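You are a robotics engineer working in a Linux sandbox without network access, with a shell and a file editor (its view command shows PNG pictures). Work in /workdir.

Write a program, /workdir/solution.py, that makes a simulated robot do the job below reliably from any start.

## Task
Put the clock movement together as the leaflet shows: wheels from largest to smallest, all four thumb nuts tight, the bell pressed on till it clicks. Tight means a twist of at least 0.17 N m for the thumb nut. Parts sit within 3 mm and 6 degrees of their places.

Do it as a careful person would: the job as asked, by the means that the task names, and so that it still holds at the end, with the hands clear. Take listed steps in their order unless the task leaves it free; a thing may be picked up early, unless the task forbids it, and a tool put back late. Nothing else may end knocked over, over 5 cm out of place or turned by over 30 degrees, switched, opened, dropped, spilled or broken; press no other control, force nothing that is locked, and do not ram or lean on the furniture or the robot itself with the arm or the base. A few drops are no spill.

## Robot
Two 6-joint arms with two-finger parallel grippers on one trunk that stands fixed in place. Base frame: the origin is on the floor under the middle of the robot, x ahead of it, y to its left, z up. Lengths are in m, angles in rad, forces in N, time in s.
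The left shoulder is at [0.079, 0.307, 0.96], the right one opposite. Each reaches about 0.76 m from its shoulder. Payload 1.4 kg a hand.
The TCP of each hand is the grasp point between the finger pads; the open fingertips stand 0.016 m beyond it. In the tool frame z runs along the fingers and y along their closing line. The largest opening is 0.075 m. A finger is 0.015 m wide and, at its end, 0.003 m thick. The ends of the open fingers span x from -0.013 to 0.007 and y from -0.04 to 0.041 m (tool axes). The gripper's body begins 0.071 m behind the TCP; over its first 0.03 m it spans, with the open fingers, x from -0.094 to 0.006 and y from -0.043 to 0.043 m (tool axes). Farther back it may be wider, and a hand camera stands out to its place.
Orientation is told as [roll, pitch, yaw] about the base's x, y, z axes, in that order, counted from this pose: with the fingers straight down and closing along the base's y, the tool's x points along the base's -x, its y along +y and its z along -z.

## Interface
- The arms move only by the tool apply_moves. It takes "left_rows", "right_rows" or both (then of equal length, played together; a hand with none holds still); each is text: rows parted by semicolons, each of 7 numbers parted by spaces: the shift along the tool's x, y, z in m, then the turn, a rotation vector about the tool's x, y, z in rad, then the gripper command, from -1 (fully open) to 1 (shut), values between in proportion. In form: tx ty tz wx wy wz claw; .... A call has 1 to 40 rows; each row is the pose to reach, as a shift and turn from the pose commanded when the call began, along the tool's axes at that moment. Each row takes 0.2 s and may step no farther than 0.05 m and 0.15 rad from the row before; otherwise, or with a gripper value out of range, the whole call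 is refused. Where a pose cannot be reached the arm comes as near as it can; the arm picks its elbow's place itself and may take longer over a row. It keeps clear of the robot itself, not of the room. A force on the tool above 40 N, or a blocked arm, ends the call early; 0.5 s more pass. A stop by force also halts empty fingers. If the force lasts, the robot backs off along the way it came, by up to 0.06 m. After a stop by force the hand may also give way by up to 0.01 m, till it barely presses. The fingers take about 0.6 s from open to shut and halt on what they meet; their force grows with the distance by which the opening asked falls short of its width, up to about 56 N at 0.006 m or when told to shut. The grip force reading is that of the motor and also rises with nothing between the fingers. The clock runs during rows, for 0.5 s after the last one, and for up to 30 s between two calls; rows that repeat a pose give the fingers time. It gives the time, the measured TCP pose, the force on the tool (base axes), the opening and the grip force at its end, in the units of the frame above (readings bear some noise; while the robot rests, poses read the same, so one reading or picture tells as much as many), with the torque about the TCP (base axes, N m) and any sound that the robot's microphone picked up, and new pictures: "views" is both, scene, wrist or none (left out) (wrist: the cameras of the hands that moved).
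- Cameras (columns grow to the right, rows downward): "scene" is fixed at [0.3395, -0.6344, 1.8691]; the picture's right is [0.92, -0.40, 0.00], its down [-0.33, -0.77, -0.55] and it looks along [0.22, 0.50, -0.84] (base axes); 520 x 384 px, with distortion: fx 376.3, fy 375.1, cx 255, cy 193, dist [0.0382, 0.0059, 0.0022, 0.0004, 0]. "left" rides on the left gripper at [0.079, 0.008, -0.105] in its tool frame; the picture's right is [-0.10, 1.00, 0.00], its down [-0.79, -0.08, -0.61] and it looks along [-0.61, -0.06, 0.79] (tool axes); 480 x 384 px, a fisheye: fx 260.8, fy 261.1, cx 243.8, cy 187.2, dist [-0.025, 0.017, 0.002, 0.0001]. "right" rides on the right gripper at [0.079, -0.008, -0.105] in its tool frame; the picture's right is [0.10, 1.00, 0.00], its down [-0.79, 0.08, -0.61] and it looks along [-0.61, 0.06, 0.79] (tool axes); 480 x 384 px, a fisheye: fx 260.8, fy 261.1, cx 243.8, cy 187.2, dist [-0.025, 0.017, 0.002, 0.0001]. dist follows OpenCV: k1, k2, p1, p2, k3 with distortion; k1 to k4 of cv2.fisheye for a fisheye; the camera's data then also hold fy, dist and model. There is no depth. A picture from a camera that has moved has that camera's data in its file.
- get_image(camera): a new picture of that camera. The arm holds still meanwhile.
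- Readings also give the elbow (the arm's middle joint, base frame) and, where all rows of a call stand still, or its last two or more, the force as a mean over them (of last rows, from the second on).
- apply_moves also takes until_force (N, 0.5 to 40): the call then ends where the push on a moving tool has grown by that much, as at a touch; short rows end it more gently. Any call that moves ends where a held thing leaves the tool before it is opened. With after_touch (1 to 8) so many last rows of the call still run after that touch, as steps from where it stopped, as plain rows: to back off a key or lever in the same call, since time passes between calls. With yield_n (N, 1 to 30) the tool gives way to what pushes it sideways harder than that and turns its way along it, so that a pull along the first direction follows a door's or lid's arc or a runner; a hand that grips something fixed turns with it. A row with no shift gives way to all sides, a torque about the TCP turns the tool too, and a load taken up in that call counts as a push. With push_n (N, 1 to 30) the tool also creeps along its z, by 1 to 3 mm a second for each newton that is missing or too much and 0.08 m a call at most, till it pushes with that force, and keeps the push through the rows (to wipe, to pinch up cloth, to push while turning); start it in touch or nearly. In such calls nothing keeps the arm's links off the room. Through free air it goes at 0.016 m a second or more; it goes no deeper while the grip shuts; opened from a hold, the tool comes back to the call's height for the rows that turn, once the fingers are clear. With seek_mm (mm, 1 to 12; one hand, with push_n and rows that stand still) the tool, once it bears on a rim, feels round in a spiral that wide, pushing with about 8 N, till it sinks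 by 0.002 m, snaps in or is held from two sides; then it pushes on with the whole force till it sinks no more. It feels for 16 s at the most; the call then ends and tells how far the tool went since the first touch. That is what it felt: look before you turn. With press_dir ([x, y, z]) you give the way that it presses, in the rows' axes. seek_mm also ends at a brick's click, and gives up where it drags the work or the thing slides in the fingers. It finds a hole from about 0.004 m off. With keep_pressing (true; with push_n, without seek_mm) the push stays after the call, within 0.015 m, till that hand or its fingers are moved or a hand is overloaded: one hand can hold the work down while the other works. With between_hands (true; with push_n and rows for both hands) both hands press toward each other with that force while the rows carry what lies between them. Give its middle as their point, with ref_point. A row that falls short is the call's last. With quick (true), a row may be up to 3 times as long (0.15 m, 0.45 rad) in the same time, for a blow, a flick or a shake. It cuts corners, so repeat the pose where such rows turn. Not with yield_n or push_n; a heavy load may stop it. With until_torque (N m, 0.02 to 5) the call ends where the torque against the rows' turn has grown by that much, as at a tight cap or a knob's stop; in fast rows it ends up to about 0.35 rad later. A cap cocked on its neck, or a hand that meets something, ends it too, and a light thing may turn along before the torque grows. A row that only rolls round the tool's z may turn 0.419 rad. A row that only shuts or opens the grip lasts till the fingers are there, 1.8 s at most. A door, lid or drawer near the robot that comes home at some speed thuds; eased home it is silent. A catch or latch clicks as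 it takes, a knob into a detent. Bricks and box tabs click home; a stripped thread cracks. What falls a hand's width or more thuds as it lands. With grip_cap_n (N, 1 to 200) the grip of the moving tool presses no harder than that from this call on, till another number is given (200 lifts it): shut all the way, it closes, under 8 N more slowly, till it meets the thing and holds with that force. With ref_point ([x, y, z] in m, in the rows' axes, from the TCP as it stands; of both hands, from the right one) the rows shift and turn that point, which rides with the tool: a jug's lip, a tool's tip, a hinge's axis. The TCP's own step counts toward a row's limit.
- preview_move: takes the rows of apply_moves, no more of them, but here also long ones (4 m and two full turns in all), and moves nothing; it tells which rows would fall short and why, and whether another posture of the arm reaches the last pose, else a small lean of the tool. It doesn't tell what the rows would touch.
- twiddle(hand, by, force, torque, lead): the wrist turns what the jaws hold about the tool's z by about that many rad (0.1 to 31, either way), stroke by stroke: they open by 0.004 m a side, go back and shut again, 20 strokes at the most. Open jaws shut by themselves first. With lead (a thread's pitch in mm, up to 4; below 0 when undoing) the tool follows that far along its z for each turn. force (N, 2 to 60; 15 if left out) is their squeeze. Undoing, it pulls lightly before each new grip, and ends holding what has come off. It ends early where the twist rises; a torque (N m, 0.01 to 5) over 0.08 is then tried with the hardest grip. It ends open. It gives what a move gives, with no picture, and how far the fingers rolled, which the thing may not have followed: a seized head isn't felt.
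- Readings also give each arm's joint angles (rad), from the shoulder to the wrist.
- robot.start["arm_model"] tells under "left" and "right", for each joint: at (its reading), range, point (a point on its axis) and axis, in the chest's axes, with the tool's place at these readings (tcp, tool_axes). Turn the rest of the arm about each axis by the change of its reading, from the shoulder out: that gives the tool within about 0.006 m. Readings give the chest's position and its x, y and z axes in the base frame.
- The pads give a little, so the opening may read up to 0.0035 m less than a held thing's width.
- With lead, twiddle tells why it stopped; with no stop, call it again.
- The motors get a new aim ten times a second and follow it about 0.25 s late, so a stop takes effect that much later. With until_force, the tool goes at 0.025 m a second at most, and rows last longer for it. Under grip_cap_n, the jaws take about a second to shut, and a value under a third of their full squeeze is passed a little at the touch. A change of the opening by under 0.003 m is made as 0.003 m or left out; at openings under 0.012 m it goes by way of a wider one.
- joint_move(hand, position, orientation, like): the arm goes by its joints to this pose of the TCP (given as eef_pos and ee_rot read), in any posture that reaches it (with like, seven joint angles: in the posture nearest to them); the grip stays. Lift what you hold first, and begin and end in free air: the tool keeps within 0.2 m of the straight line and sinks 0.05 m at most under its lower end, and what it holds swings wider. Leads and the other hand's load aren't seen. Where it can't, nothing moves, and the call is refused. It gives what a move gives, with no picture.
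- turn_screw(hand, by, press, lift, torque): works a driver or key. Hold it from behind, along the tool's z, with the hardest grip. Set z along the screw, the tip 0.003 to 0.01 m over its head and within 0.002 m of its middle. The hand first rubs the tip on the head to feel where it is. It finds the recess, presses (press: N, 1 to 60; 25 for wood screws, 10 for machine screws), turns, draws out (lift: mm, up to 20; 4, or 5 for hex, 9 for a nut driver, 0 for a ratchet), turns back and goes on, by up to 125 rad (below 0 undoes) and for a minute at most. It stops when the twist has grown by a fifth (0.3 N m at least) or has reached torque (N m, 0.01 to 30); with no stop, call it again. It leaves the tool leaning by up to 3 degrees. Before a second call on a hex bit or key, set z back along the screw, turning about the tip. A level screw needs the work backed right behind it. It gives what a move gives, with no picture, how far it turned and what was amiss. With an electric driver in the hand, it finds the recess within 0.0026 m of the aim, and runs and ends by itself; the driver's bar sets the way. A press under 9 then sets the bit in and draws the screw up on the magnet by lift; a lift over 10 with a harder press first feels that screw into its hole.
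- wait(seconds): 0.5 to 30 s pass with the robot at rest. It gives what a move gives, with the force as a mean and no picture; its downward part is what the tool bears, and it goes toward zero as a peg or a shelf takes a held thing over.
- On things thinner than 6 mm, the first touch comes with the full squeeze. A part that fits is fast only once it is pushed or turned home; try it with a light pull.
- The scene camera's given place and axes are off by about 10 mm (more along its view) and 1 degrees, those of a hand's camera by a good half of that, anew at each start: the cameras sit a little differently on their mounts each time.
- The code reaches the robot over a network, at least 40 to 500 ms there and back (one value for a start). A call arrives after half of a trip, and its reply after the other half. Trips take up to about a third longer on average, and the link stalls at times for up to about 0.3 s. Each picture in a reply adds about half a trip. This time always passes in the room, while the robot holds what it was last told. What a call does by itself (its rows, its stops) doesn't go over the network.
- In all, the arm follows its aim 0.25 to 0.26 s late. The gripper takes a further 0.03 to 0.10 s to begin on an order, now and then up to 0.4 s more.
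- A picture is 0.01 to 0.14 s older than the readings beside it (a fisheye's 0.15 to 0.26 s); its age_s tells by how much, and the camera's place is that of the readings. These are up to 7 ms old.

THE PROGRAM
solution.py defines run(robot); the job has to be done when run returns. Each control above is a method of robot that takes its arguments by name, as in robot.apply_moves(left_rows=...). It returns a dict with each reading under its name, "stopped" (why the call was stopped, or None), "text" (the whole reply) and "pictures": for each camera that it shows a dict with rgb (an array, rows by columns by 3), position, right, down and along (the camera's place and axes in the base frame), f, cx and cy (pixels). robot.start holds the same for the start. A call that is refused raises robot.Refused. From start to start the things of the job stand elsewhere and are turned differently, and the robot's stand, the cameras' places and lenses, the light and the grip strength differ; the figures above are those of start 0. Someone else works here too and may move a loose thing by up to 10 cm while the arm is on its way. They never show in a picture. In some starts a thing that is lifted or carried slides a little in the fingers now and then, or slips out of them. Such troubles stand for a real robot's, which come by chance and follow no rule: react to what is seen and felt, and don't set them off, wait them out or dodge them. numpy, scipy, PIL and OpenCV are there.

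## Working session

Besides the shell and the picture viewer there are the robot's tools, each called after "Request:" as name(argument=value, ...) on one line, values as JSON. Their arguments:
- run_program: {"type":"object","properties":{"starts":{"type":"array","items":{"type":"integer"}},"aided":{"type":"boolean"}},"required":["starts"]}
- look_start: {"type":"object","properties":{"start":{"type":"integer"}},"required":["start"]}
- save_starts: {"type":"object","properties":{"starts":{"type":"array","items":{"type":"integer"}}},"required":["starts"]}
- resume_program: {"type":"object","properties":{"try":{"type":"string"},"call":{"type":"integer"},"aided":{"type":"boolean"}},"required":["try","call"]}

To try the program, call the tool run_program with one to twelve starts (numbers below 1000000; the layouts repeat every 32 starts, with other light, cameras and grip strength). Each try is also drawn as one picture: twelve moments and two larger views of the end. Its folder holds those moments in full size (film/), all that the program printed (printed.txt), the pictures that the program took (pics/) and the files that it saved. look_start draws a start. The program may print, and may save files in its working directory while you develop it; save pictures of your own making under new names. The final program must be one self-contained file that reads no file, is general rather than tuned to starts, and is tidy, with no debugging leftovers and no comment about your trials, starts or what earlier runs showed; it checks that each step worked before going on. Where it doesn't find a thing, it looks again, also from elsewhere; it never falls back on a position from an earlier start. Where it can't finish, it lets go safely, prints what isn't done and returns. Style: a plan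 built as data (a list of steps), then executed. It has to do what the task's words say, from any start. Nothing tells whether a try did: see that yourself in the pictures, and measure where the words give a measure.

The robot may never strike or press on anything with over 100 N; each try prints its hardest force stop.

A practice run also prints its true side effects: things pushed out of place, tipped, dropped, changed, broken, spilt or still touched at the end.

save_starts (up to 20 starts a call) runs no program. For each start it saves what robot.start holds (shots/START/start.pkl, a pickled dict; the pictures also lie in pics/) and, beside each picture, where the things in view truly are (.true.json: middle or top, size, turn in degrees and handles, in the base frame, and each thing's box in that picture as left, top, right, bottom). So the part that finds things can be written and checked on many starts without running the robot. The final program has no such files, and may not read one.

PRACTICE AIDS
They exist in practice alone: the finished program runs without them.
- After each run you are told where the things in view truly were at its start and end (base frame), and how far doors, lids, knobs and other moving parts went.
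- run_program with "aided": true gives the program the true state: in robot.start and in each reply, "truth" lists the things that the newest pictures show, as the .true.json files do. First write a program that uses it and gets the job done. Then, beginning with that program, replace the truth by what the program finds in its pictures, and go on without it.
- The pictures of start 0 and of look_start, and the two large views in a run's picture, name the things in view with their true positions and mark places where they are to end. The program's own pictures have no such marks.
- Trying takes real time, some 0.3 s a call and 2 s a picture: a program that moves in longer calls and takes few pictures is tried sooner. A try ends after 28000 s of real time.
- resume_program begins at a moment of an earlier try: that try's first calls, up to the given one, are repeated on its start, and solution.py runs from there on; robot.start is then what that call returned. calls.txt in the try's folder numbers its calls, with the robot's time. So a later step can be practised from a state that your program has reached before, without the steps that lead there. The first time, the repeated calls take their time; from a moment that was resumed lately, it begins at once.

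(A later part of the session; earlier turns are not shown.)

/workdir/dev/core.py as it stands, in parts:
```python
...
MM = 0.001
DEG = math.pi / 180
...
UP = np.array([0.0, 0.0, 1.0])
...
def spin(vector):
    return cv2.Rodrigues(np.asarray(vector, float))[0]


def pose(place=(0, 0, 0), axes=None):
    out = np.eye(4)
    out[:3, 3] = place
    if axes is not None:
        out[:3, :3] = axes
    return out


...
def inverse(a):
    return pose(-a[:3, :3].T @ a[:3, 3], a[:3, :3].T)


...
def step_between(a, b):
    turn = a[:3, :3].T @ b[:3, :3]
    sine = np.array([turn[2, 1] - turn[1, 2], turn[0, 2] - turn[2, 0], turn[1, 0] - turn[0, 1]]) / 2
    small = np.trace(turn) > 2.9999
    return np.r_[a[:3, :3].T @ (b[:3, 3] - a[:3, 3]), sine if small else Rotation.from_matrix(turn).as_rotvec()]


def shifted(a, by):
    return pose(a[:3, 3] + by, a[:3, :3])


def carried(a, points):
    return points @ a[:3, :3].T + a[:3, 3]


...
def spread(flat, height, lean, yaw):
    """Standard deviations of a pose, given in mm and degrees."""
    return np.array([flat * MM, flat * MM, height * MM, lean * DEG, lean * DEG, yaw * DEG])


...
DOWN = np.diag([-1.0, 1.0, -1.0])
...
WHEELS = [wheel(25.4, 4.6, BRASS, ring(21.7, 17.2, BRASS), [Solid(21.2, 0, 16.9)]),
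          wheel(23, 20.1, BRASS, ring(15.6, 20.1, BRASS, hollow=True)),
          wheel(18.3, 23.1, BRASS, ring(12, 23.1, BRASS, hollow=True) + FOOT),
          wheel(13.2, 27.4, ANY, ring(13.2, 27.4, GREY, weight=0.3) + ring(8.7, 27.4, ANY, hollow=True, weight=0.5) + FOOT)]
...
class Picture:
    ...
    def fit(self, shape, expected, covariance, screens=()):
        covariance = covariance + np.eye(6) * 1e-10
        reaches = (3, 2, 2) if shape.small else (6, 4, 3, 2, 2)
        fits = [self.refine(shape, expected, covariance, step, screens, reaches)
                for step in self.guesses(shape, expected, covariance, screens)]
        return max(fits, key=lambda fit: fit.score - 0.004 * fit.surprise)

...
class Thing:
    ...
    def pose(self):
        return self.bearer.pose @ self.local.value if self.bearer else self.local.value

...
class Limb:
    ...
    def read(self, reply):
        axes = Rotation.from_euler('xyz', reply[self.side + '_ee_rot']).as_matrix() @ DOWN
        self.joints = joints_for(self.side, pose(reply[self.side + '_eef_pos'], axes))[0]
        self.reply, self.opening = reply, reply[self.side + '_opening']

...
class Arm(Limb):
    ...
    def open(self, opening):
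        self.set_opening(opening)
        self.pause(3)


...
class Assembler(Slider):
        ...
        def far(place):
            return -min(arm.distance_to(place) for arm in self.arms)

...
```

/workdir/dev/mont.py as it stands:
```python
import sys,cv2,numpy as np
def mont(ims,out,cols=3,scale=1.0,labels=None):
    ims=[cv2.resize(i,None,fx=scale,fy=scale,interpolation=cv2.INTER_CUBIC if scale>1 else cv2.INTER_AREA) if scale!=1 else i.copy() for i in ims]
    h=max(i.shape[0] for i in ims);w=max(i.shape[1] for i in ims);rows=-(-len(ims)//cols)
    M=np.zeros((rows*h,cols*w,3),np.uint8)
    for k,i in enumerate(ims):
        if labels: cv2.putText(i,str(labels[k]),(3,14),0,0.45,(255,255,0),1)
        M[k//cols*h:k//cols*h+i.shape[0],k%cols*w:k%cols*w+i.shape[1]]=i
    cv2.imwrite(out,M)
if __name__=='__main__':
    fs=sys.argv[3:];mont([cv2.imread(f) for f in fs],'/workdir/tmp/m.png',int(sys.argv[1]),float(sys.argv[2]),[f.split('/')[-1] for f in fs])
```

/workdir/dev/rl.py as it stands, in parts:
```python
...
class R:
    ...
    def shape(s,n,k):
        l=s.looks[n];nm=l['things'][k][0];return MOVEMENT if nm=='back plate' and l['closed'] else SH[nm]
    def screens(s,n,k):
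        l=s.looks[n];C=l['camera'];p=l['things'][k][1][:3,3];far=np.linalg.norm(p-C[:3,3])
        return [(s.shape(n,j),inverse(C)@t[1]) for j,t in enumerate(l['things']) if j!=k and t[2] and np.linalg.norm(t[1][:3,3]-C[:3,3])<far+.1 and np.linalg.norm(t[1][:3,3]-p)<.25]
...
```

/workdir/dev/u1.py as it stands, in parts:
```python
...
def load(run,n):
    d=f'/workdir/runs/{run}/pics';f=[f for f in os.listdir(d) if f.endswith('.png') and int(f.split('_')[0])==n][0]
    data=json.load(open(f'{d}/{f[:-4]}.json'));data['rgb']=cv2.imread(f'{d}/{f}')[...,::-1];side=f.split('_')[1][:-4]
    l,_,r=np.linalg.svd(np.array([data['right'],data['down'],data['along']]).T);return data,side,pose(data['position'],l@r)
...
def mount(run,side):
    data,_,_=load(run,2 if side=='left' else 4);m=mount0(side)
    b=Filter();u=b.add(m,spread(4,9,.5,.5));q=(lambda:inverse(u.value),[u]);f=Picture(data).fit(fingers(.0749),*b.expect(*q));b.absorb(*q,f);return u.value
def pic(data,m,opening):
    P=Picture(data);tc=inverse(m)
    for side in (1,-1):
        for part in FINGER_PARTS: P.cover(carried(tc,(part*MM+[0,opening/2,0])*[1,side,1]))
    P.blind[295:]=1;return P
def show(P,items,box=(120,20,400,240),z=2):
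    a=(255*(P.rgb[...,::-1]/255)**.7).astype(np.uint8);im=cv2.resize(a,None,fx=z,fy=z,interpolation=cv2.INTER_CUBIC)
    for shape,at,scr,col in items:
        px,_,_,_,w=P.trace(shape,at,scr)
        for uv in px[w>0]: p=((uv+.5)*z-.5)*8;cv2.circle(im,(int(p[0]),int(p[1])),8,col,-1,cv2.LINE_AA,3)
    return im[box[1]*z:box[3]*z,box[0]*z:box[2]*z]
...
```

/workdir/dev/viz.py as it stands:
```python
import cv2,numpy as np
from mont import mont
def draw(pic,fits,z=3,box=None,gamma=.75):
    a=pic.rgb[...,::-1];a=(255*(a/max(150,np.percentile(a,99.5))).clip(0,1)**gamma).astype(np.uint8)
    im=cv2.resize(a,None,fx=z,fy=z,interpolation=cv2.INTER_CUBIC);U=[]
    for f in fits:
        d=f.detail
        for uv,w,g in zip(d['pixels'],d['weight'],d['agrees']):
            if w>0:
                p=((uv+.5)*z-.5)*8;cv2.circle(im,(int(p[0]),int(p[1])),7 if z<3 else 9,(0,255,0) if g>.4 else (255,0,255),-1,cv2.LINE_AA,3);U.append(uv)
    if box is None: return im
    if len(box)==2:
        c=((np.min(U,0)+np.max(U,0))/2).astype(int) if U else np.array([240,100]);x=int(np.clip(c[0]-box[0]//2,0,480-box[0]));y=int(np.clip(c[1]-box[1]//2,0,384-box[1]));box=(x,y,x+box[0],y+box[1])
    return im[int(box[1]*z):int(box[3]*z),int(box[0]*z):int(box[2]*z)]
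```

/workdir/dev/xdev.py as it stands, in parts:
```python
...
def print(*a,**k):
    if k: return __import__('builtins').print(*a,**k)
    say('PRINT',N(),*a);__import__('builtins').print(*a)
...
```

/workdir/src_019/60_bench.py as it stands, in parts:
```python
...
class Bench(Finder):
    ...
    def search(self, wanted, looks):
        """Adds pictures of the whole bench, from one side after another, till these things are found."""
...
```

```bash
cd /workdir; cat > dev/v3.py <<'EOF'
import glob,re,collections,numpy as np
np.set_printoptions(precision=0,suppress=True,linewidth=200)
P=collections.defaultdict(list);H=collections.defaultdict(list);M=collections.defaultdict(list);bad=[];sinks=collections.defaultdict(list)
for f in sorted(glob.glob('/workdir/runs/02[0-6]*/log.txt')+glob.glob('/workdir/runs/032*/log.txt')):
    L=open(f).read().split('\n');th=None
    for i,l in enumerate(L):
        if l.startswith('  PICK'): th=' '.join(l.split()[2:4]).replace(' left','').replace(' right','');ns=0
        if l.startswith('   SINK'): ns+=1
        if l.startswith('  over'): sinks[th].append(ns)
        if l.startswith('   aim') or l.startswith('  over') or l.startswith('  lowered'):
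            k=L[i-1];m=re.search(r'bpl:(\d+)(-?)',k);kind=l.split()[0]
            P[th,kind].append(int(m[1]) if m else -1)
            if kind=='aim' and (not m or m[2]): bad.append((f.split('/')[-2],th,k[:90]))
        if l.startswith('  MOUNTED') and 'look' in L[i-1]:
            key={'thumb nut':'tnn','bell':'bb','front plate':'fpp','pillar':'pp','spring barrel':'sb','large wheel':'lww','middle wheel':'mw','small wheel':'sww'}[th]
            j=i-1
            while 'look' in L[j-1]: j-=1
            m=re.search(key+r':(\d+)',L[j]);M[th].append((int(m[1]) if m else -1,i-j))
for k in sorted(P): a=np.array(P[k]);print(k,len(a),'unseen',(a<0).sum(),np.percentile(a[a>=0],[0,1,5,25,50]),'<47:',((a>=0)&(a<47)).sum())
for b in bad[:30]: print(b)
for k in M: a=np.array(M[k]);print(k,len(a),np.sort(a[:,0])[:12],np.bincount(a[:,1]),'sinks',np.bincount(sinks[k]))
EOF
python dev/v3.py; cat src/55_find.py
```

```text
('bell', 'aim') 26 unseen 1 [54. 54. 55. 57. 58.] <47: 0
('bell', 'lowered') 25 unseen 1 [52. 52. 54. 57. 59.] <47: 0
('bell', 'over') 25 unseen 1 [53. 53. 53. 57. 59.] <47: 0
('front plate', 'aim') 90 unseen 26 [39. 40. 42. 49. 52.] <47: 12
('front plate', 'lowered') 35 unseen 4 [54. 56. 60. 62. 65.] <47: 0
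('front plate', 'over') 35 unseen 6 [49. 49. 52. 62. 69.] <47: 0
('large wheel', 'aim') 52 unseen 0 [55. 57. 59. 65. 69.] <47: 0
('large wheel', 'lowered') 41 unseen 0 [53. 54. 56. 62. 65.] <47: 0
('large wheel', 'over') 41 unseen 0 [53. 55. 58. 64. 67.] <47: 0
('middle wheel', 'aim') 53 unseen 0 [36. 39. 57. 61. 65.] <47: 2
('middle wheel', 'lowered') 41 unseen 0 [49. 49. 53. 59. 63.] <47: 0
('middle wheel', 'over') 42 unseen 0 [39. 41. 50. 57. 63.] <47: 2
('pillar', 'aim') 193 unseen 0 [44. 47. 51. 57. 63.] <47: 1
('pillar', 'lowered') 153 unseen 3 [37. 41. 48. 54. 60.] <47: 6
('pillar', 'over') 153 unseen 0 [46. 51. 53. 60. 65.] <47: 1
('small wheel', 'aim') 44 unseen 0 [55. 55. 58. 61. 66.] <47: 0
('small wheel', 'lowered') 42 unseen 0 [48. 51. 56. 61. 64.] <47: 0
('small wheel', 'over') 42 unseen 0 [54. 54. 55. 60. 66.] <47: 0
('spring barrel', 'aim') 49 unseen 0 [47. 47. 49. 63. 68.] <47: 0
('spring barrel', 'lowered') 41 unseen 0 [50. 50. 56. 62. 66.] <47: 0
('spring barrel', 'over') 44 unseen 0 [54. 55. 58. 64. 69.] <47: 0
('thumb nut', 'aim') 266 unseen 13 [43. 44. 48. 56. 59.] <47: 12
('thumb nut', 'lowered') 115 unseen 4 [43. 44. 50. 56. 59.] <47: 3
('thumb nut', 'over') 115 unseen 4 [44. 45. 50. 55. 60.] <47: 4
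('020_start105', 'front plate', '    look 404 r bb:78 fpp:61 prr:50- tnn:52 sww:76 lww:63 sb:63 tnn:65 pp:63 mw:22- pp:54 p')
('020_start106', 'front plate', '    look 460 r fpp:55 bb:8- mw:64 sb:62 pp:65 pp:67 play [-0.2  0.1  0.3] true [ 1.  2. 94')
('020_start106', 'front plate', '    look 469 r bpl:53- fpp:53 bb:8- mw:66 sb:63 pp:67 pp:65 play [-0.1 -0.1  0. ] true [-1')
('020_start114', 'front plate', '    look 442 r prr:57 fpp:56 bb:92 sww:63 mw:68 lww:58 sb:82 tnn:50 play [-0.2  0.2  0.1] ')
('020_start114', 'front plate', '    look 452 r prr:57 fpp:54 bb:94 sww:66 lww:58 mw:70 sb:87 tnn:72 play [0.2 0.1 0.2] tru')
('020_start114', 'front plate', '    look 476 r bpl:61- prr:54 fpp:57 bb:94 sww:68 lww:57 mw:67 sb:85 tnn:75 play [-0.2 -0.')
('020_start114', 'front plate', '    look 490 r bpl:63- prr:55 fpp:57 bb:93 sww:65 lww:57 mw:72 sb:84 tnn:74 play [0.5 0.1 ')
('020_start119', 'front plate', '    look 570 r bpl:45- prr:36- fpp:46- bb:84 sww:71 pp:51 pp:61 sb:61 pp:65 pp:5- play [0.')
('020_start119', 'front plate', '    look 647 r bpl:45- fpp:53 prr:54 bb:82 sww:68 pp:57 pp:57 sb:55 pp:36- pp:13- play [-0')
('020_start119', 'front plate', '    look 696 r bpl:44- fpp:48 prr:54 bb:92 pp:53 pp:60 sww:72 pp:43- pp:6- sb:36- play [ 0')
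('020_start119', 'front plate', '    look 722 r bpl:43- fpp:51 prr:52 bb:93 pp:66 pp:57 pp:36- sww:78 pp:14- sb:39- bb:66 m')
('020_start119', 'front plate', '    look 747 r bpl:43- fpp:44- prr:53 bb:91 pp:63 pp:57 sww:74 pp:45- pp:7- sb:33- bb:56 p')
('020_start119', 'front plate', '    look 763 r bpl:42- fpp:52 prr:48 bb:93 pp:62 pp:58 pp:42- sww:75 pp:20- sb:33- bb:57 p')
('020_start119', 'front plate', '    look 797 r bpl:41- fpp:47- prr:51 bb:93 pp:62 pp:59 pp:32- sww:76 pp:8- sb:33- bb:58 p')
('020_start119', 'front plate', '    look 815 r bpl:45- fpp:52 prr:53 bb:92 pp:63 pp:56 sww:76 pp:33- sb:32- pp:6- bb:49 pl')
('020_start119', 'front plate', '    look 829 r bpl:39- fpp:51 prr:51 bb:92 pp:62 pp:56 pp:39- sww:76 sb:33- pp:4- bb:57 mw')
('020_start119', 'front plate', '    look 845 r bpl:45- fpp:46- prr:52 bb:86 pp:51 pp:59 sww:70 pp:46- sb:36- pp:3- bb:56 p')
('020_start119', 'front plate', '    look 861 r bpl:43- fpp:49 prr:47 bb:92 pp:64 pp:53 pp:41- sb:31- mw:51 pp:1- play [ 0.')
('020_start119', 'front plate', '    look 907 r bpl:41- fpp:49 prr:45- bb:93 pp:60 pp:54 sww:74 pp:36- sb:46- pp:15- play [')
('020_start124', 'front plate', '    look 402 r bb:75 fpp:48 prr:64 mw:56 sww:73 lww:74 sb:30- play [-1.   0.  -0.4] true [')
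('020_start125', 'front plate', '    look 455 l fpp:62 bb:92 lww:64 sb:72 sww:50 pp:79 pp:64 play [-0.  -0.5  0.1] true [-1')
('023_start132', 'front plate', '    look 418 r prr:65 fpp:57 bb:93 tnn:90 lww:65 tnn:47 sww:80 sb:60 mw:25- play [ 0.1 -0.')
('023_start134', 'front plate', '    look 294 r bb:85 fpp:65 prr:69 sww:65 bb:73 tnn:75 lww:53 mw:70 sb:81 pp:66 tnn:62 pla')
('023_start137', 'front plate', '    look 377 r bb:84 fpp:62 sb:73 lww:61 sww:86 pp:57 play [-0.2  1.9  1.4] true [ 2. -0. ')
('023_start140', 'front plate', '    look 369 r fpp:58 lww:55 mw:57 tnn:75 sb:56 pp:48 pp:54 pp:53 play [-0.1 -0.   0.5] tr')
('023_start155', 'pillar', '    look 402 r bpl:47- lww:42- sww:52 sb:67 pp:42- mw:65 play [ 0.   0.1 -0. ] true [-59. ')
('023_start155', 'pillar', '    look 663 r bpl:44- bb:94 mw:56 lww:44- sb:42- tnn:62 pp:45- pp:51 pp:45- sww:32- pp:19')
('023_start156', 'middle wheel', '    look 345 l bpl:36- fpp:60 prr:59 tnn:77 mw:36- sb:7- lww:13- play [ 0.3 -0.2 -0.1] tru')
('023_start156', 'middle wheel', '    look 369 l bpl:42- fpp:62 prr:57- tnn:76 mw:37- sb:4- lww:11- play [ 0.3 -0.3 -0.3] tr')
('023_start156', 'front plate', '    look 535 r bb:78 fpp:49 lww:63 sb:69 mw:21- play [-0.2 -0.1 -0.6] true [ 3. -0. 91.] t')
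spring barrel 41 [40 42 44 47 47 48 49 49 49 50 50 50] [ 0 41] sinks [ 0 39  4  0  1]
large wheel 41 [44 45 47 47 49 49 51 51 53 53 54 55] [ 0 41] sinks [ 0 32  7  2]
middle wheel 41 [24 53 54 54 55 55 56 56 57 58 58 59] [ 0 41] sinks [ 0 36  5  0  0  0  0  0  1]
small wheel 41 [36 50 56 60 60 61 62 64 65 65 67 67] [ 0 41] sinks [ 0 40  2]
pillar 150 [32 34 40 42 44 45 47 49 49 51 51 52] [  0 150] sinks [  0 130  15   3   5]
front plate 35 [48 50 51 52 52 52 52 53 53 54 54 55] [ 0 35] sinks [ 0 25  4  2  2  0  0  0  0  1  0  0  0  0  0  0  0  0  0  0  0  0  0  0  0  0  0  0  0  0  0  0  0  0  1]
thumb nut 114 [-1 -1 -1 -1 58 59 62 63 69 70 71 72] [  0 110   4] sinks [  0   0 101   8   2   2   0   1   1]
bell 25 [38 39 48 53 53 56 56 60 64 74 87 92] [ 0 25] sinks [ 0 24  1]
# ---------------------------------------------------------------- finding the things

class Finder:
    """The things on the bench, and how they are found in pictures."""

    def __init__(self):
        self.belief, self.things = Filter(), []
        self.chest, self.tray, self.rest = self.add('chest', CHEST), self.add('board', TRAY), self.add('plate rest', REST)
        self.plate, self.front = self.add('back plate', BACK_PLATE), self.add('front plate', FRONT_PLATE, 14, 13)
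        names = 'spring barrel', 'large wheel', 'middle wheel', 'small wheel'
        self.wheels = [self.add(*wheel, 2 * HUB_RADIUS) for wheel in zip(names, WHEELS, (25.5, 28, 31, 35))]
        self.pillars = [self.add('pillar', PILLAR, 31, 16) for _ in STUDS]
        self.nuts = [self.add('thumb nut', NUT, 10.5, 2 * NUT_RADIUS) for _ in STUDS]
        self.bell = self.add('bell', BELL, 25, 14)
        for thing, at in zip(self.wheels + self.pillars, WHEEL_PEGS + PILLAR_PEGS):
            thing.pins[self.tray] = pose(np.array([*at, BAIZE]) * MM)
            thing.put(self.tray, thing.pins[self.tray], spread(1.2, 0.5, 0.3, 0.01))

    def add(self, *details):
        self.things.append(Thing(self.belief, *details))
        return self.things[-1]

    def evidence(self, thing, looks, most=3, trial=False):
        """Fits the thing in the pictures that show it best, and sums up by how much they speak for it.
        A trial leaves what is known as it is."""
        ranks, total = [], 0
        for look in looks:
            with look:
                shown = look.shown(thing)
                ranks.append(shown / look.distance(thing) * (shown > 2 * thing.shape.share))
        for rank, look in sorted(zip(ranks, looks), key=lambda pair: -pair[0])[:most]:
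            with look:
                if rank > 0 and trial:
                    total += look.try_fit(thing).score
                elif rank > 0 and (look.see(thing) or thing in look.fits):
                    fit = look.fits[thing]
                    total += min(fit.score - thing.shape.needs, fit.good)
            if total < -0.15:
                break
        return total

    def settle_on(self, thing, guesses, sigma, looks, least=0.12, shapes=None):
        """Of the guessed poses keeps the one that the pictures bear out best, if any. What the thing bears has a say."""
        nothing, results = (least, self.belief.state(), thing.shape, thing.bearer), []
        for guess, thing.shape in zip(guesses, shapes or [thing.shape] * len(guesses)):
            thing.put(None, guess, sigma)
            total = self.evidence(thing, looks)
            if total > least:
                total += sum(max(0, self.evidence(other, looks, 1)) for other in self.things if other.bearer is thing)
            results.append((total, self.belief.state(), thing.shape, None))
            self.belief.restore(nothing[1])
        best, state, thing.shape, thing.bearer = max([nothing, *results], key=lambda result: result[0])
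        self.belief.restore(state)
        thing.found = best > least
        return thing.found

    def could_stand(self, thing, at):
        """Whether the pose is before the chest and outside the other things."""
        if self.chest.known and not 0.01 < -carried(inverse(self.chest.pose), at[:3, 3])[0] < 0.4:
            return False
        body = np.array([at[:3, 3] + UP * z for z in (0.012, 0.02)])
        aside = (thing, self.chest, self.rest, self.front if thing is self.rest else None)
        return all(other.shape.distance(carried(inverse(other.pose), body)).min() > 0.008 for other in self.things
                   if other.known and other not in aside)

    def spots(self, thing, looks):
        """Poses on the bench at which something like the thing shows, the likeliest first."""
        found = []
        for look in looks:
            with look:
                camera = look.limb.camera
                middle = (camera[:3, 3] + unit(camera[:3, 2] * [1, 1, 0]) * 0.12) * [1, 1, 0] + UP * BENCH
                found += look.picture.scan(camera, thing.shape, middle, 0.24, 14 if thing.shape.round else 2)
        spots = []
        for _, at in sorted(found, key=lambda pair: -pair[0]):
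            if self.could_stand(thing, at) and all(np.linalg.norm(at[:3, 3] - other[:3, 3]) > 0.02 for other in spots):
                spots.append(at)
        return spots

    def find_chest(self, looks):
        guesses = [upright(x, y, BENCH) for x in np.arange(0.55, 0.87, 0.05) for y in (-0.15, -0.09, -0.03)]
        return self.settle_on(self.chest, guesses, spread(15, 1, 0.1, 1), looks)

    def find(self, thing, looks, anywhere=True):
        """Looks for a thing that stands on one of its pins, or anywhere on the bench."""
        thing.found, thing.shape = False, thing.standing if thing.fallen else thing.shape
        guesses = self.spots(thing, looks)[:8 if thing.shape.round else 4] if anywhere else []
        guesses += [bearer.pose @ local for bearer, local in thing.pins.items() if bearer.known]
        sigma = spread(4, 0.5, 0.3, 0.01) if thing.shape.round else spread(10, 0.5, 0.2, 4)
        if thing in (self.plate, self.tray):
            guesses += [guess @ upright(0, 0, 0, math.pi) for guess in guesses] + [thing.pose] * int(thing.place[2] > 0)
        if thing is self.front:
            guesses, sigma = [shifted(guess, UP * REST_HEIGHT * MM / 2) for guess in guesses], spread(10, 5, 3, 4)
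        return self.settle_on(thing, guesses, sigma, looks, 0.3 if thing is self.rest else 0.12)

    def ground(self, points):
        """These spots, raised onto the board or the plate that lies there."""
        level = np.full(points.shape[:-1], BENCH)
        for thing in self.tray, self.plate, self.front:
            if thing.known and thing.bearer is None:
                local = carried(inverse(thing.pose), points)
                for solid in (solid for solid in thing.shape.solids if solid.depth):
                    level = np.maximum(level, (thing.place[2] + solid.high * MM) * (solid.beside(local) < 0))
        return np.concatenate([points[..., :2], level[..., None]], -1)

    def oddities(self, thing, looks, tone):
        """Spots at which something small shows, by its edges or by its tone; those near where the thing was come first."""
        xs, ys = np.arange(-0.35, -0.012, 0.002), np.arange(-0.52, 0.46, 0.002)
        grid = self.ground(np.dstack([*np.meshgrid(xs, ys, indexing='ij'), np.zeros((len(xs), len(ys)))]) + self.chest.place)
        total, views = 0, 0.5
        for look in looks:
            with look:
                signs, shown = look.picture.signs(look.limb.camera, grid + UP * 0.01, tone)
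                total, views = total + np.sqrt(signs.clip(0)), views + shown
        worths, spots = total / views / (1 + np.linalg.norm(grid - thing.place, axis=2) / 0.3), []
        for worth, count in zip(worths.astype(np.float32), (4, 8)):
            for _ in range(count):
                row, column = np.unravel_index(worth.argmax(), worth.shape)
                if all(np.linalg.norm(grid[row, column] - spot) > 0.005 for spot in spots):
                    spots.append(grid[row, column])
                cv2.circle(worth, (int(column), int(row)), 10, 0, -1)
        return spots

    def find_fallen(self, thing, looks):
        """Looks for a round part in each of the ways in which it can have come to rest, its middle or an end on an oddity."""
        thing.found, was, turned, sigma, ranked = False, thing.pose, TURNED[thing.standing], spread(5, 2, 3, 9), []
        self.rest.found |= self.find(self.rest, looks)
        looks = [look.unexplained({} if thing.standing is PILLAR else BARS) for look in looks]
        shapes = [Fallen(turned, tilt * DEG) for tilt in (0, *turned.rests)]
        yaws = np.arange(0, 360, 30) * DEG if thing.laid is None else thing.laid + np.array([-20, 0, 20]) * DEG
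        thing.laid = None
        for spot in self.oddities(thing, looks, turned.tone):
            for thing.shape in shapes:
                lies, xs, fits = math.sin(thing.shape.tilt) > 0.1, thing.shape.points[:, 0], []
                for x in np.linspace(xs.min() + 0.004, xs.max() - 0.004, 3) if lies and np.ptp(xs) > 0.02 else [xs.mean()]:
                    for yaw in yaws if lies else [0]:
                        thing.put(None, upright(*spot, yaw) @ pose((-x, 0, 0)), sigma)
                        fits.append((self.evidence(thing, looks, 1, True), thing.shape, thing.pose))
                ranked += sorted(fits, key=lambda fit: -fit[0])[:3]
        _, shapes, guesses = zip(*sorted(ranked, key=lambda fit: -fit[0])[:16])
        thing.shape = thing.standing
        thing.put(None, was, sigma)
        if self.settle_on(thing, guesses, sigma, looks, 0.35 if len(looks) < 20 else 0.2, shapes) and thing.shape.tilt == 0:
            thing.shape = thing.standing
            thing.put(None, upright(*thing.place), thing.doubt(2, 0.7, 0.5, 1))
        return thing.found

    @staticmethod
    def compare(things, looks):
        for look in looks:
            with look:
                for thing in things:
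                    look.see(thing)

    def take_stock(self, looks):
        """Gives up the places of the loose things that these pictures speak against, and looks for all that is missing."""
        large, small = [self.tray, self.front, self.plate, self.rest], [self.bell] + self.nuts + self.wheels + self.pillars
        for group in (large, small):
            loose = [thing for thing in group if thing.bearer in (None, self.tray)]
            for thing in loose:
                if thing.known and thing is not self.rest and self.evidence(thing, looks) < 0:
                    thing.found = False
            for thing in loose:
                if not thing.found:
                    self.find(thing, looks)
            if group is large:
                self.compare([self.chest] + loose, looks)
        if not self.rest.found and self.front.known and self.front.bearer is None and self.front.place[2] > BENCH + 0.005:
            self.rest.put(None, upright(*self.front.place[:2], BENCH, math.pi / 2), spread(8, 0.1, 0.1, 8))
```

```bash
cd /workdir/dev; cat > u2.py <<'EOF'
from u1 import *
run='031_start3209';m=mount(run,'left');sh=WHEELS[1];pinch=.028
def slidecov(local,h,sw,side=.7):
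    closing=local[1,:3];c=np.diag(spread(.3,h,.3,.01)**2)
    for way in np.r_[np.cross(closing,UP)*side*MM,0,0,0],np.r_[np.cross(UP*pinch,closing),closing]*sw*DEG: c=c+np.outer(way,way)
    return c
data,side,C=load(run,164);P=pic(data,m,.0127)
ax=spin((0,.14,0))@DOWN;loc=pose(np.array([-.0015,0,.0115])-ax[:,2]*pinch,ax)
f=P.fit(sh,inverse(m)@loc,np.diag(spread(1.5,2,3,.01)**2));loc=m@f.pose;print(164,f.score,carried(loc,UP*pinch)/MM,math.atan2(-loc[0,2],-loc[2,2])/DEG);ims=[show(P,[(sh,f.pose,(),(255,0,255))],(180,70,310,200),3)];labels=[164]
for n in 167,168,169,170,176,357,499,760,853,934,939:
    data,side,C=load(run,n);P=pic(data,m,.0127);s=str(n)
    for h,sw,sd in (.01,.01,.01),(2,3,.7),(4,4,.7),(5,7,1):
        g=P.fit(sh,inverse(m)@loc,slidecov(loc,h,sw,sd));l=m@g.pose;s+=' | %.2f %s %.0f'%(g.score,carried(l,UP*pinch)/MM,math.atan2(-l[0,2],-l[2,2])/DEG)
    print(s);ims.append(show(P,[(sh,g.pose,(),(255,0,255))],(180,70,310,200),3));labels.append(n)
mont(ims,'../tmp/a.png',4,1,labels)
EOF
python u2.py
python - <<'EOF'
import glob,re,collections,numpy as np
np.set_printoptions(precision=1,suppress=True,linewidth=200)
D=collections.defaultdict(list)
for f in sorted(glob.glob('/workdir/runs/02[3-6]*/log.txt')+glob.glob('/workdir/runs/032*/log.txt')):
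    for l in open(f):
        if l.startswith('  PICK'): th=' '.join(l.split()[2:4]).replace(' left','').replace(' right','')
        if l.startswith('  lowered'):
            v=np.array(re.search(r'\[(.*?)\]',l)[1].split(),float);D[th].append([np.hypot(*v[:2]),v[2]])
for k,v in D.items(): v=np.array(v);print(k,len(v),'xy',np.sort(v[:,0])[-5:],'z',np.sort(v[:,1])[[0,1,-3,-2,-1]])
EOF
```

```text
164 0.6990968145446826 [-2.1  0.5 12.9] 10.112360356334664
167 | 0.16 [-1.9  0.2 12.9] 10 | 0.21 [-2.1  0.3 14.3] 11 | 0.39 [ 1.4  1.3 22.1] 10 | 0.51 [ 1.2  0.3 24.3] -4
168 | 0.26 [-2.   0.4 12.9] 10 | 0.31 [-0.6  1.2 18.4] 8 | 0.32 [-1.   1.2 19.3] 9 | 0.51 [ 0.6  0.2 23.7] -6
169 | 0.21 [-2.2 -0.1 12.9] 10 | 0.25 [-1.9 -0.4 13.3] 13 | 0.29 [-0.1  0.6 21. ] 5 | 0.50 [ 0.6  0.5 23.2] -7
170 | 0.21 [-2.1  0.6 12.9] 10 | 0.29 [-1.7 -0.1 16.5] 6 | 0.31 [-1.9 -0.1 16.9] 6 | 0.44 [ 1.2  0.5 25.2] 0
176 | 0.24 [-2.2  0.5 12.9] 10 | 0.36 [-1.6  0.3 15.4] 4 | 0.31 [-1.9  0.7 15.9] 5 | 0.43 [ 1.6  0.6 24.4] 0
357 | 0.32 [-1.4  0.4 12.7] 10 | 0.34 [-1.8  0.4 13.1] 8 | 0.33 [-1.6  0.4 13.5] 10 | 0.45 [ 1.2  0.4 23.5] -5
499 | 0.19 [-2.6  0.2 13. ] 10 | 0.49 [-2.6  0.6 11.9] 14 | 0.49 [-2.6  0.6 11.9] 14 | 0.49 [-2.6  0.6 12.1] 15
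760 | 0.20 [-2.5  0.7 12.9] 10 | 0.26 [-2.1  0.8 12.4] 14 | 0.31 [ 0.5  0.6 20.8] 8 | 0.46 [ 0.5  0.9 23.8] -7
853 | 0.21 [-2.5  0.4 13. ] 10 | 0.35 [-0.1  1.  18.1] 11 | 0.37 [-0.5  1.2 19.6] 13 | 0.53 [ 0.5  0.4 23.9] -7
934 | 0.29 [-2.6  0.3 13. ] 10 | 0.31 [-2.1  0.4 12. ] 11 | 0.31 [-2.   0.4 11.8] 10 | 0.50 [ 0.6  0.5 22.8] -9
939 | 0.13 [-2.3  0.5 12.9] 10 | 0.28 [-0.4  0.6 16. ] 8 | 0.27 [-1.2  0.7 16. ] 4 | 0.43 [ 1.6  0.5 22.4] -6
spring barrel 29 xy [1.5 1.6 2.  2.7 3. ] z [ 0.1  0.6  3.   3.1 14.3]
large wheel 29 xy [1.8 2.  2.1 2.3 4.5] z [-2.5 -0.6  9.1 10.9 13.8]
middle wheel 29 xy [1.3 1.4 2.3 2.8 9.3] z [-0.5 -0.4  2.   4.8 14.2]
small wheel 30 xy [1.3 1.3 1.4 1.5 1.6] z [0.5 0.7 2.  2.1 2.6]
pillar 108 xy [3.7 3.9 3.9 4.2 6.4] z [-2.  -1.6  2.6  6.1 16.2]
front plate 25 xy [2.  2.1 2.2 2.2 4.4] z [-0.6  0.2  2.2  2.6  3.8]
thumb nut 90 xy [2.4 2.6 2.6 2.7 2.7] z [0. 0. 0. 0. 0.]
bell 21 xy [1.6 1.6 1.7 2.  2.4] z [-1.6 -0.5  1.1  1.5  1.6]
```

View /workdir/tmp/a.png

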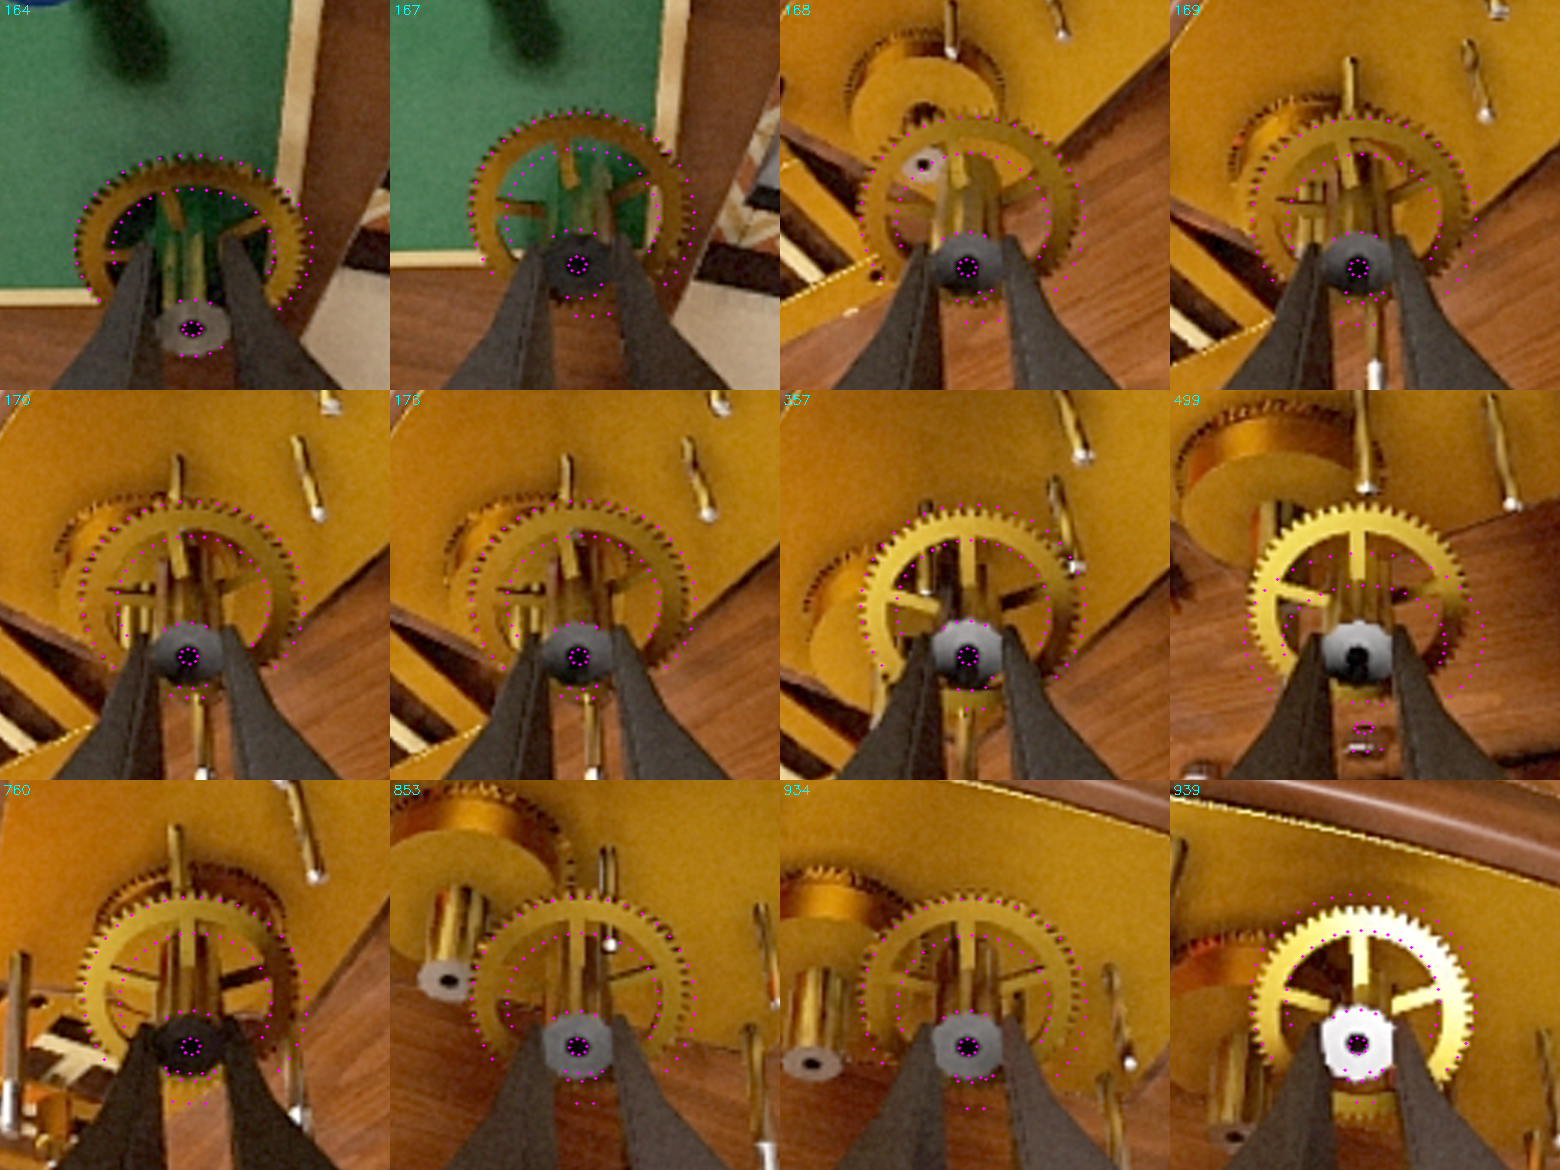

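```bash
cd /workdir/dev; cat > v4.py <<'EOF'
from rl import *
import sys
PIN={'spring barrel':25.5,'large wheel':28,'middle wheel':31,'small wheel':35,'pillar':31,'thumb nut':10.5,'bell':25,'front plate':14}
out=[];rng=np.random.default_rng(1)
for nm in sys.argv[2:]:
    r=R(nm)
    for n,l in sorted(r.looks.items()):
        k=l['held']
        if k is None or l['tilts'][k] is not None: continue
        name=l['things'][k][0];sh=r.shape(n,k);P=r.pic(n);C=inverse(l['camera']);at=C@l['things'][k][1];local=inverse(l['tool'])@l['things'][k][1]
        closing=local[1,:3];c=np.diag(spread(.3,2,.3,.01 if sh.round else 2)**2)
        for way in np.r_[np.cross(closing,UP)*.7*MM,0,0,0],np.r_[np.cross(UP*PIN[name]*MM,closing),closing]*3*DEG: c=c+np.outer(way,way)
        base=np.diag(spread(.3,.4,.4,.01)**2);scr=r.screens(n,k)
        near=P.fit(sh,at,c+base,scr);far=P.fit(sh,at,6*c+base,scr) if near.score<.6 else near
        ip=[t[0] for t in l['things']].index('back plate');pl=l['things'][ip];res=None
        if pl[3] and pl[3][0]>.47 and np.linalg.norm(pl[1][:3,3]-l['things'][k][1][:3,3])<.135:
            psh=r.shape(n,ip);ps=r.screens(n,ip);a=rng.uniform(0,6.28);off=np.array([math.cos(a),math.sin(a),0])*rng.uniform(5,10)*MM
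            pat=C@pl[1];res=[]
            for start in pat,C@shifted(pl[1],off):
                f0=P.fit(psh,start,np.diag(spread(1.2,1.2,.4,.4)**2),ps);f1=P.fit(psh,start,np.diag(spread(4.6,3.2,1.6,2.3)**2),ps)
                e=lambda f:np.linalg.norm((carried(inverse(f.pose),at[:3,3])-carried(inverse(pat),at[:3,3])))/MM
                res+=[f0.score,e(f0),f1.score,e(f1),f1.shown]
        out.append((nm,n,name,near.score,far.score,step_between(at,far.pose)/[MM,MM,MM,DEG,DEG,DEG],l['opening'],l['closed'],res))
pickle.dump(out,open(sys.argv[1],'wb'))
EOF
time (python v4.py ../tmp/g1.pkl $(cd ../runs; ls -d 026_* | head -6) 032_start3205 & python v4.py ../tmp/g2.pkl $(cd ../runs; ls -d 026_* | tail -6) 032_start3208 032_start3209; wait)
cat > v5.py <<'EOF'
import pickle,numpy as np,glob
np.set_printoptions(precision=2,suppress=True,linewidth=200)
D=sum((pickle.load(open(f,'rb')) for f in glob.glob('../tmp/g?.pkl')),[]);print(len(D))
for d in D:
    if d[4]>max(.4,d[3]+.07): print(d[:3],'%.2f %.2f'%d[3:5],d[5].round(),'%.1f'%(d[6]*1e3))
for closed in False,True:
  A=np.array([d[8] for d in D if d[8] and d[7]==closed and d[2]!='front plate']);needs=.42 if closed else .47
  print('closed',closed,len(A),'shown',np.percentile(A[:,4],[0,5,25,50,75]))
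  for lab,o in ('right',0),('off',5):
    s0,e0,s1,e1,sh=A[:,o:o+5].T
    for rule,w in (('old',(s0<needs+.15)&(s1>needs+.07)&(sh>.5)&(s1>s0+.06)),('new',(s0<needs+.15)&(s1>needs+.07)&(((sh>.5)&(s1>s0+.06))|((sh>.3)&(s1>s0+.1)))),('new2',(s0<needs+.15)&(((s1>needs+.07)&(sh>.5)&(s1>s0+.06))|((s1>needs+.03)&(sh>.25)&(s1>s0+.1))))):
        s=np.where(w,s1,s0);e=np.where(w,e1,e0)
        print(' ',lab,rule,'wide wins',w.sum(),'good&right',((s>needs)&(e<3.5)).sum(),'good&wrong',((s>needs)&(e>3.5)).sum(),'blind .12',((s<needs)&(s>needs-.12)).sum(),'blind .04',((s<needs)&(s>needs-.04)).sum(),'low',(s<needs-.12).sum())
EOF
python v5.py
```

```text
1946
('026_start166', 118, 'large wheel') 0.42 0.52 [ 2.  4. -3.  1. -1.  0.] 12.5
('026_start166', 144, 'large wheel') 0.40 0.51 [ 2. 10.  1. 13. -3.  0.] 12.5
('026_start166', 180, 'middle wheel') 0.52 0.61 [ 4.  5. -5.  2. -1.  0.] 12.2
('026_start173', 71, 'large wheel') 0.48 0.55 [-1.  5. -2.  2.  1.  0.] 12.7
('026_start173', 139, 'pillar') 0.57 0.66 [-0.  1.  1.  5. -1. -0.] 13.7
('026_start174', 224, 'pillar') 0.57 0.68 [-0. -1. -0. -7.  1.  0.] 14.3
('026_start175', 369, 'pillar') 0.58 0.66 [ 0.  2. -3. -1.  0.  0.] 14.4
('026_start176', 360, 'front plate') 0.53 0.63 [-1. -2. -2.  0. -1.  0.] 14.2
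('026_start177', 335, 'pillar') 0.56 0.65 [-0.  1. -2. -3. -1.  0.] 13.7
('026_start177', 337, 'pillar') 0.56 0.65 [-0.  1. -1. -3. -1.  0.] 13.7
('026_start181', 293, 'pillar') 0.55 0.64 [ 1.  2. -3. -2.  1. -0.] 13.6
('026_start181', 298, 'pillar') 0.55 0.64 [ 1.  2. -3. -2.  0. -0.] 13.6
('026_start181', 307, 'pillar') 0.54 0.66 [ 1.  2. -3. -2.  0. -0.] 13.6
('026_start181', 328, 'pillar') 0.41 0.51 [ 0.  1. -2. -3.  1.  0.] 13.6
('026_start181', 329, 'pillar') 0.42 0.51 [ 0.  1. -2. -3.  0.  0.] 13.6
('026_start182', 232, 'pillar') 0.54 0.61 [ 0. -4.  5. -6. -0.  0.] 14.1
('026_start182', 296, 'pillar') 0.57 0.66 [-0. -5.  7. -8. -0.  0.] 14.3
('026_start184', 104, 'large wheel') 0.47 0.56 [ 1.  4. -1.  3. -1.  0.] 12.6
('026_start184', 111, 'large wheel') 0.49 0.58 [ 1.  3. -3. -1. -2. -0.] 12.6
('026_start184', 215, 'pillar') 0.54 0.65 [ 1.  2. -3.  0.  0. -0.] 13.7
('026_start186', 254, 'pillar') 0.36 0.67 [ 2.  4. -7.  9. -5.  0.] 13.3
('026_start186', 255, 'pillar') 0.46 0.72 [ 2.  4. -7.  9. -4.  0.] 13.3
('026_start186', 356, 'thumb nut') 0.48 0.58 [-3. -0. -9.  0. 19.  0.] 22.0
('026_start187', 542, 'pillar') 0.55 0.65 [ -2.  -5.   7. -12.   4.  -0.] 13.6
('032_start3208', 249, 'pillar') 0.57 0.65 [-1. -3.  3. -5.  0. -0.] 14.0
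closed False 807 shown [0.25 0.32 0.44 0.54 0.61]
  right old wide wins 3 good&right 806 good&wrong 1 blind .12 0 blind .04 0 low 0
  right new wide wins 5 good&right 805 good&wrong 2 blind .12 0 blind .04 0 low 0
  right new2 wide wins 5 good&right 805 good&wrong 2 blind .12 0 blind .04 0 low 0
  off old wide wins 150 good&right 673 good&wrong 72 blind .12 34 blind .04 15 low 28
  off new wide wins 234 good&right 739 good&wrong 56 blind .12 7 blind .04 2 low 5
  off new2 wide wins 245 good&right 750 good&wrong 53 blind .12 3 blind .04 1 low 1
closed True 471 shown [0.31 0.38 0.43 0.51 0.61]
  right old wide wins 0 good&right 471 good&wrong 0 blind .12 0 blind .04 0 low 0
  right new wide wins 0 good&right 471 good&wrong 0 blind .12 0 blind .04 0 low 0
  right new2 wide wins 0 good&right 471 good&wrong 0 blind .12 0 blind .04 0 low 0
  off old wide wins 52 good&right 416 good&wrong 13 blind .12 31 blind .04 15 low 11
  off new wide wins 107 good&right 463 good&wrong 5 blind .12 2 blind .04 1 low 1
  off new2 wide wins 109 good&right 465 good&wrong 5 blind .12 1 blind .04 1 low 0
real	4m15.989s
user	7m56.985s
sys	0m1.838s
```

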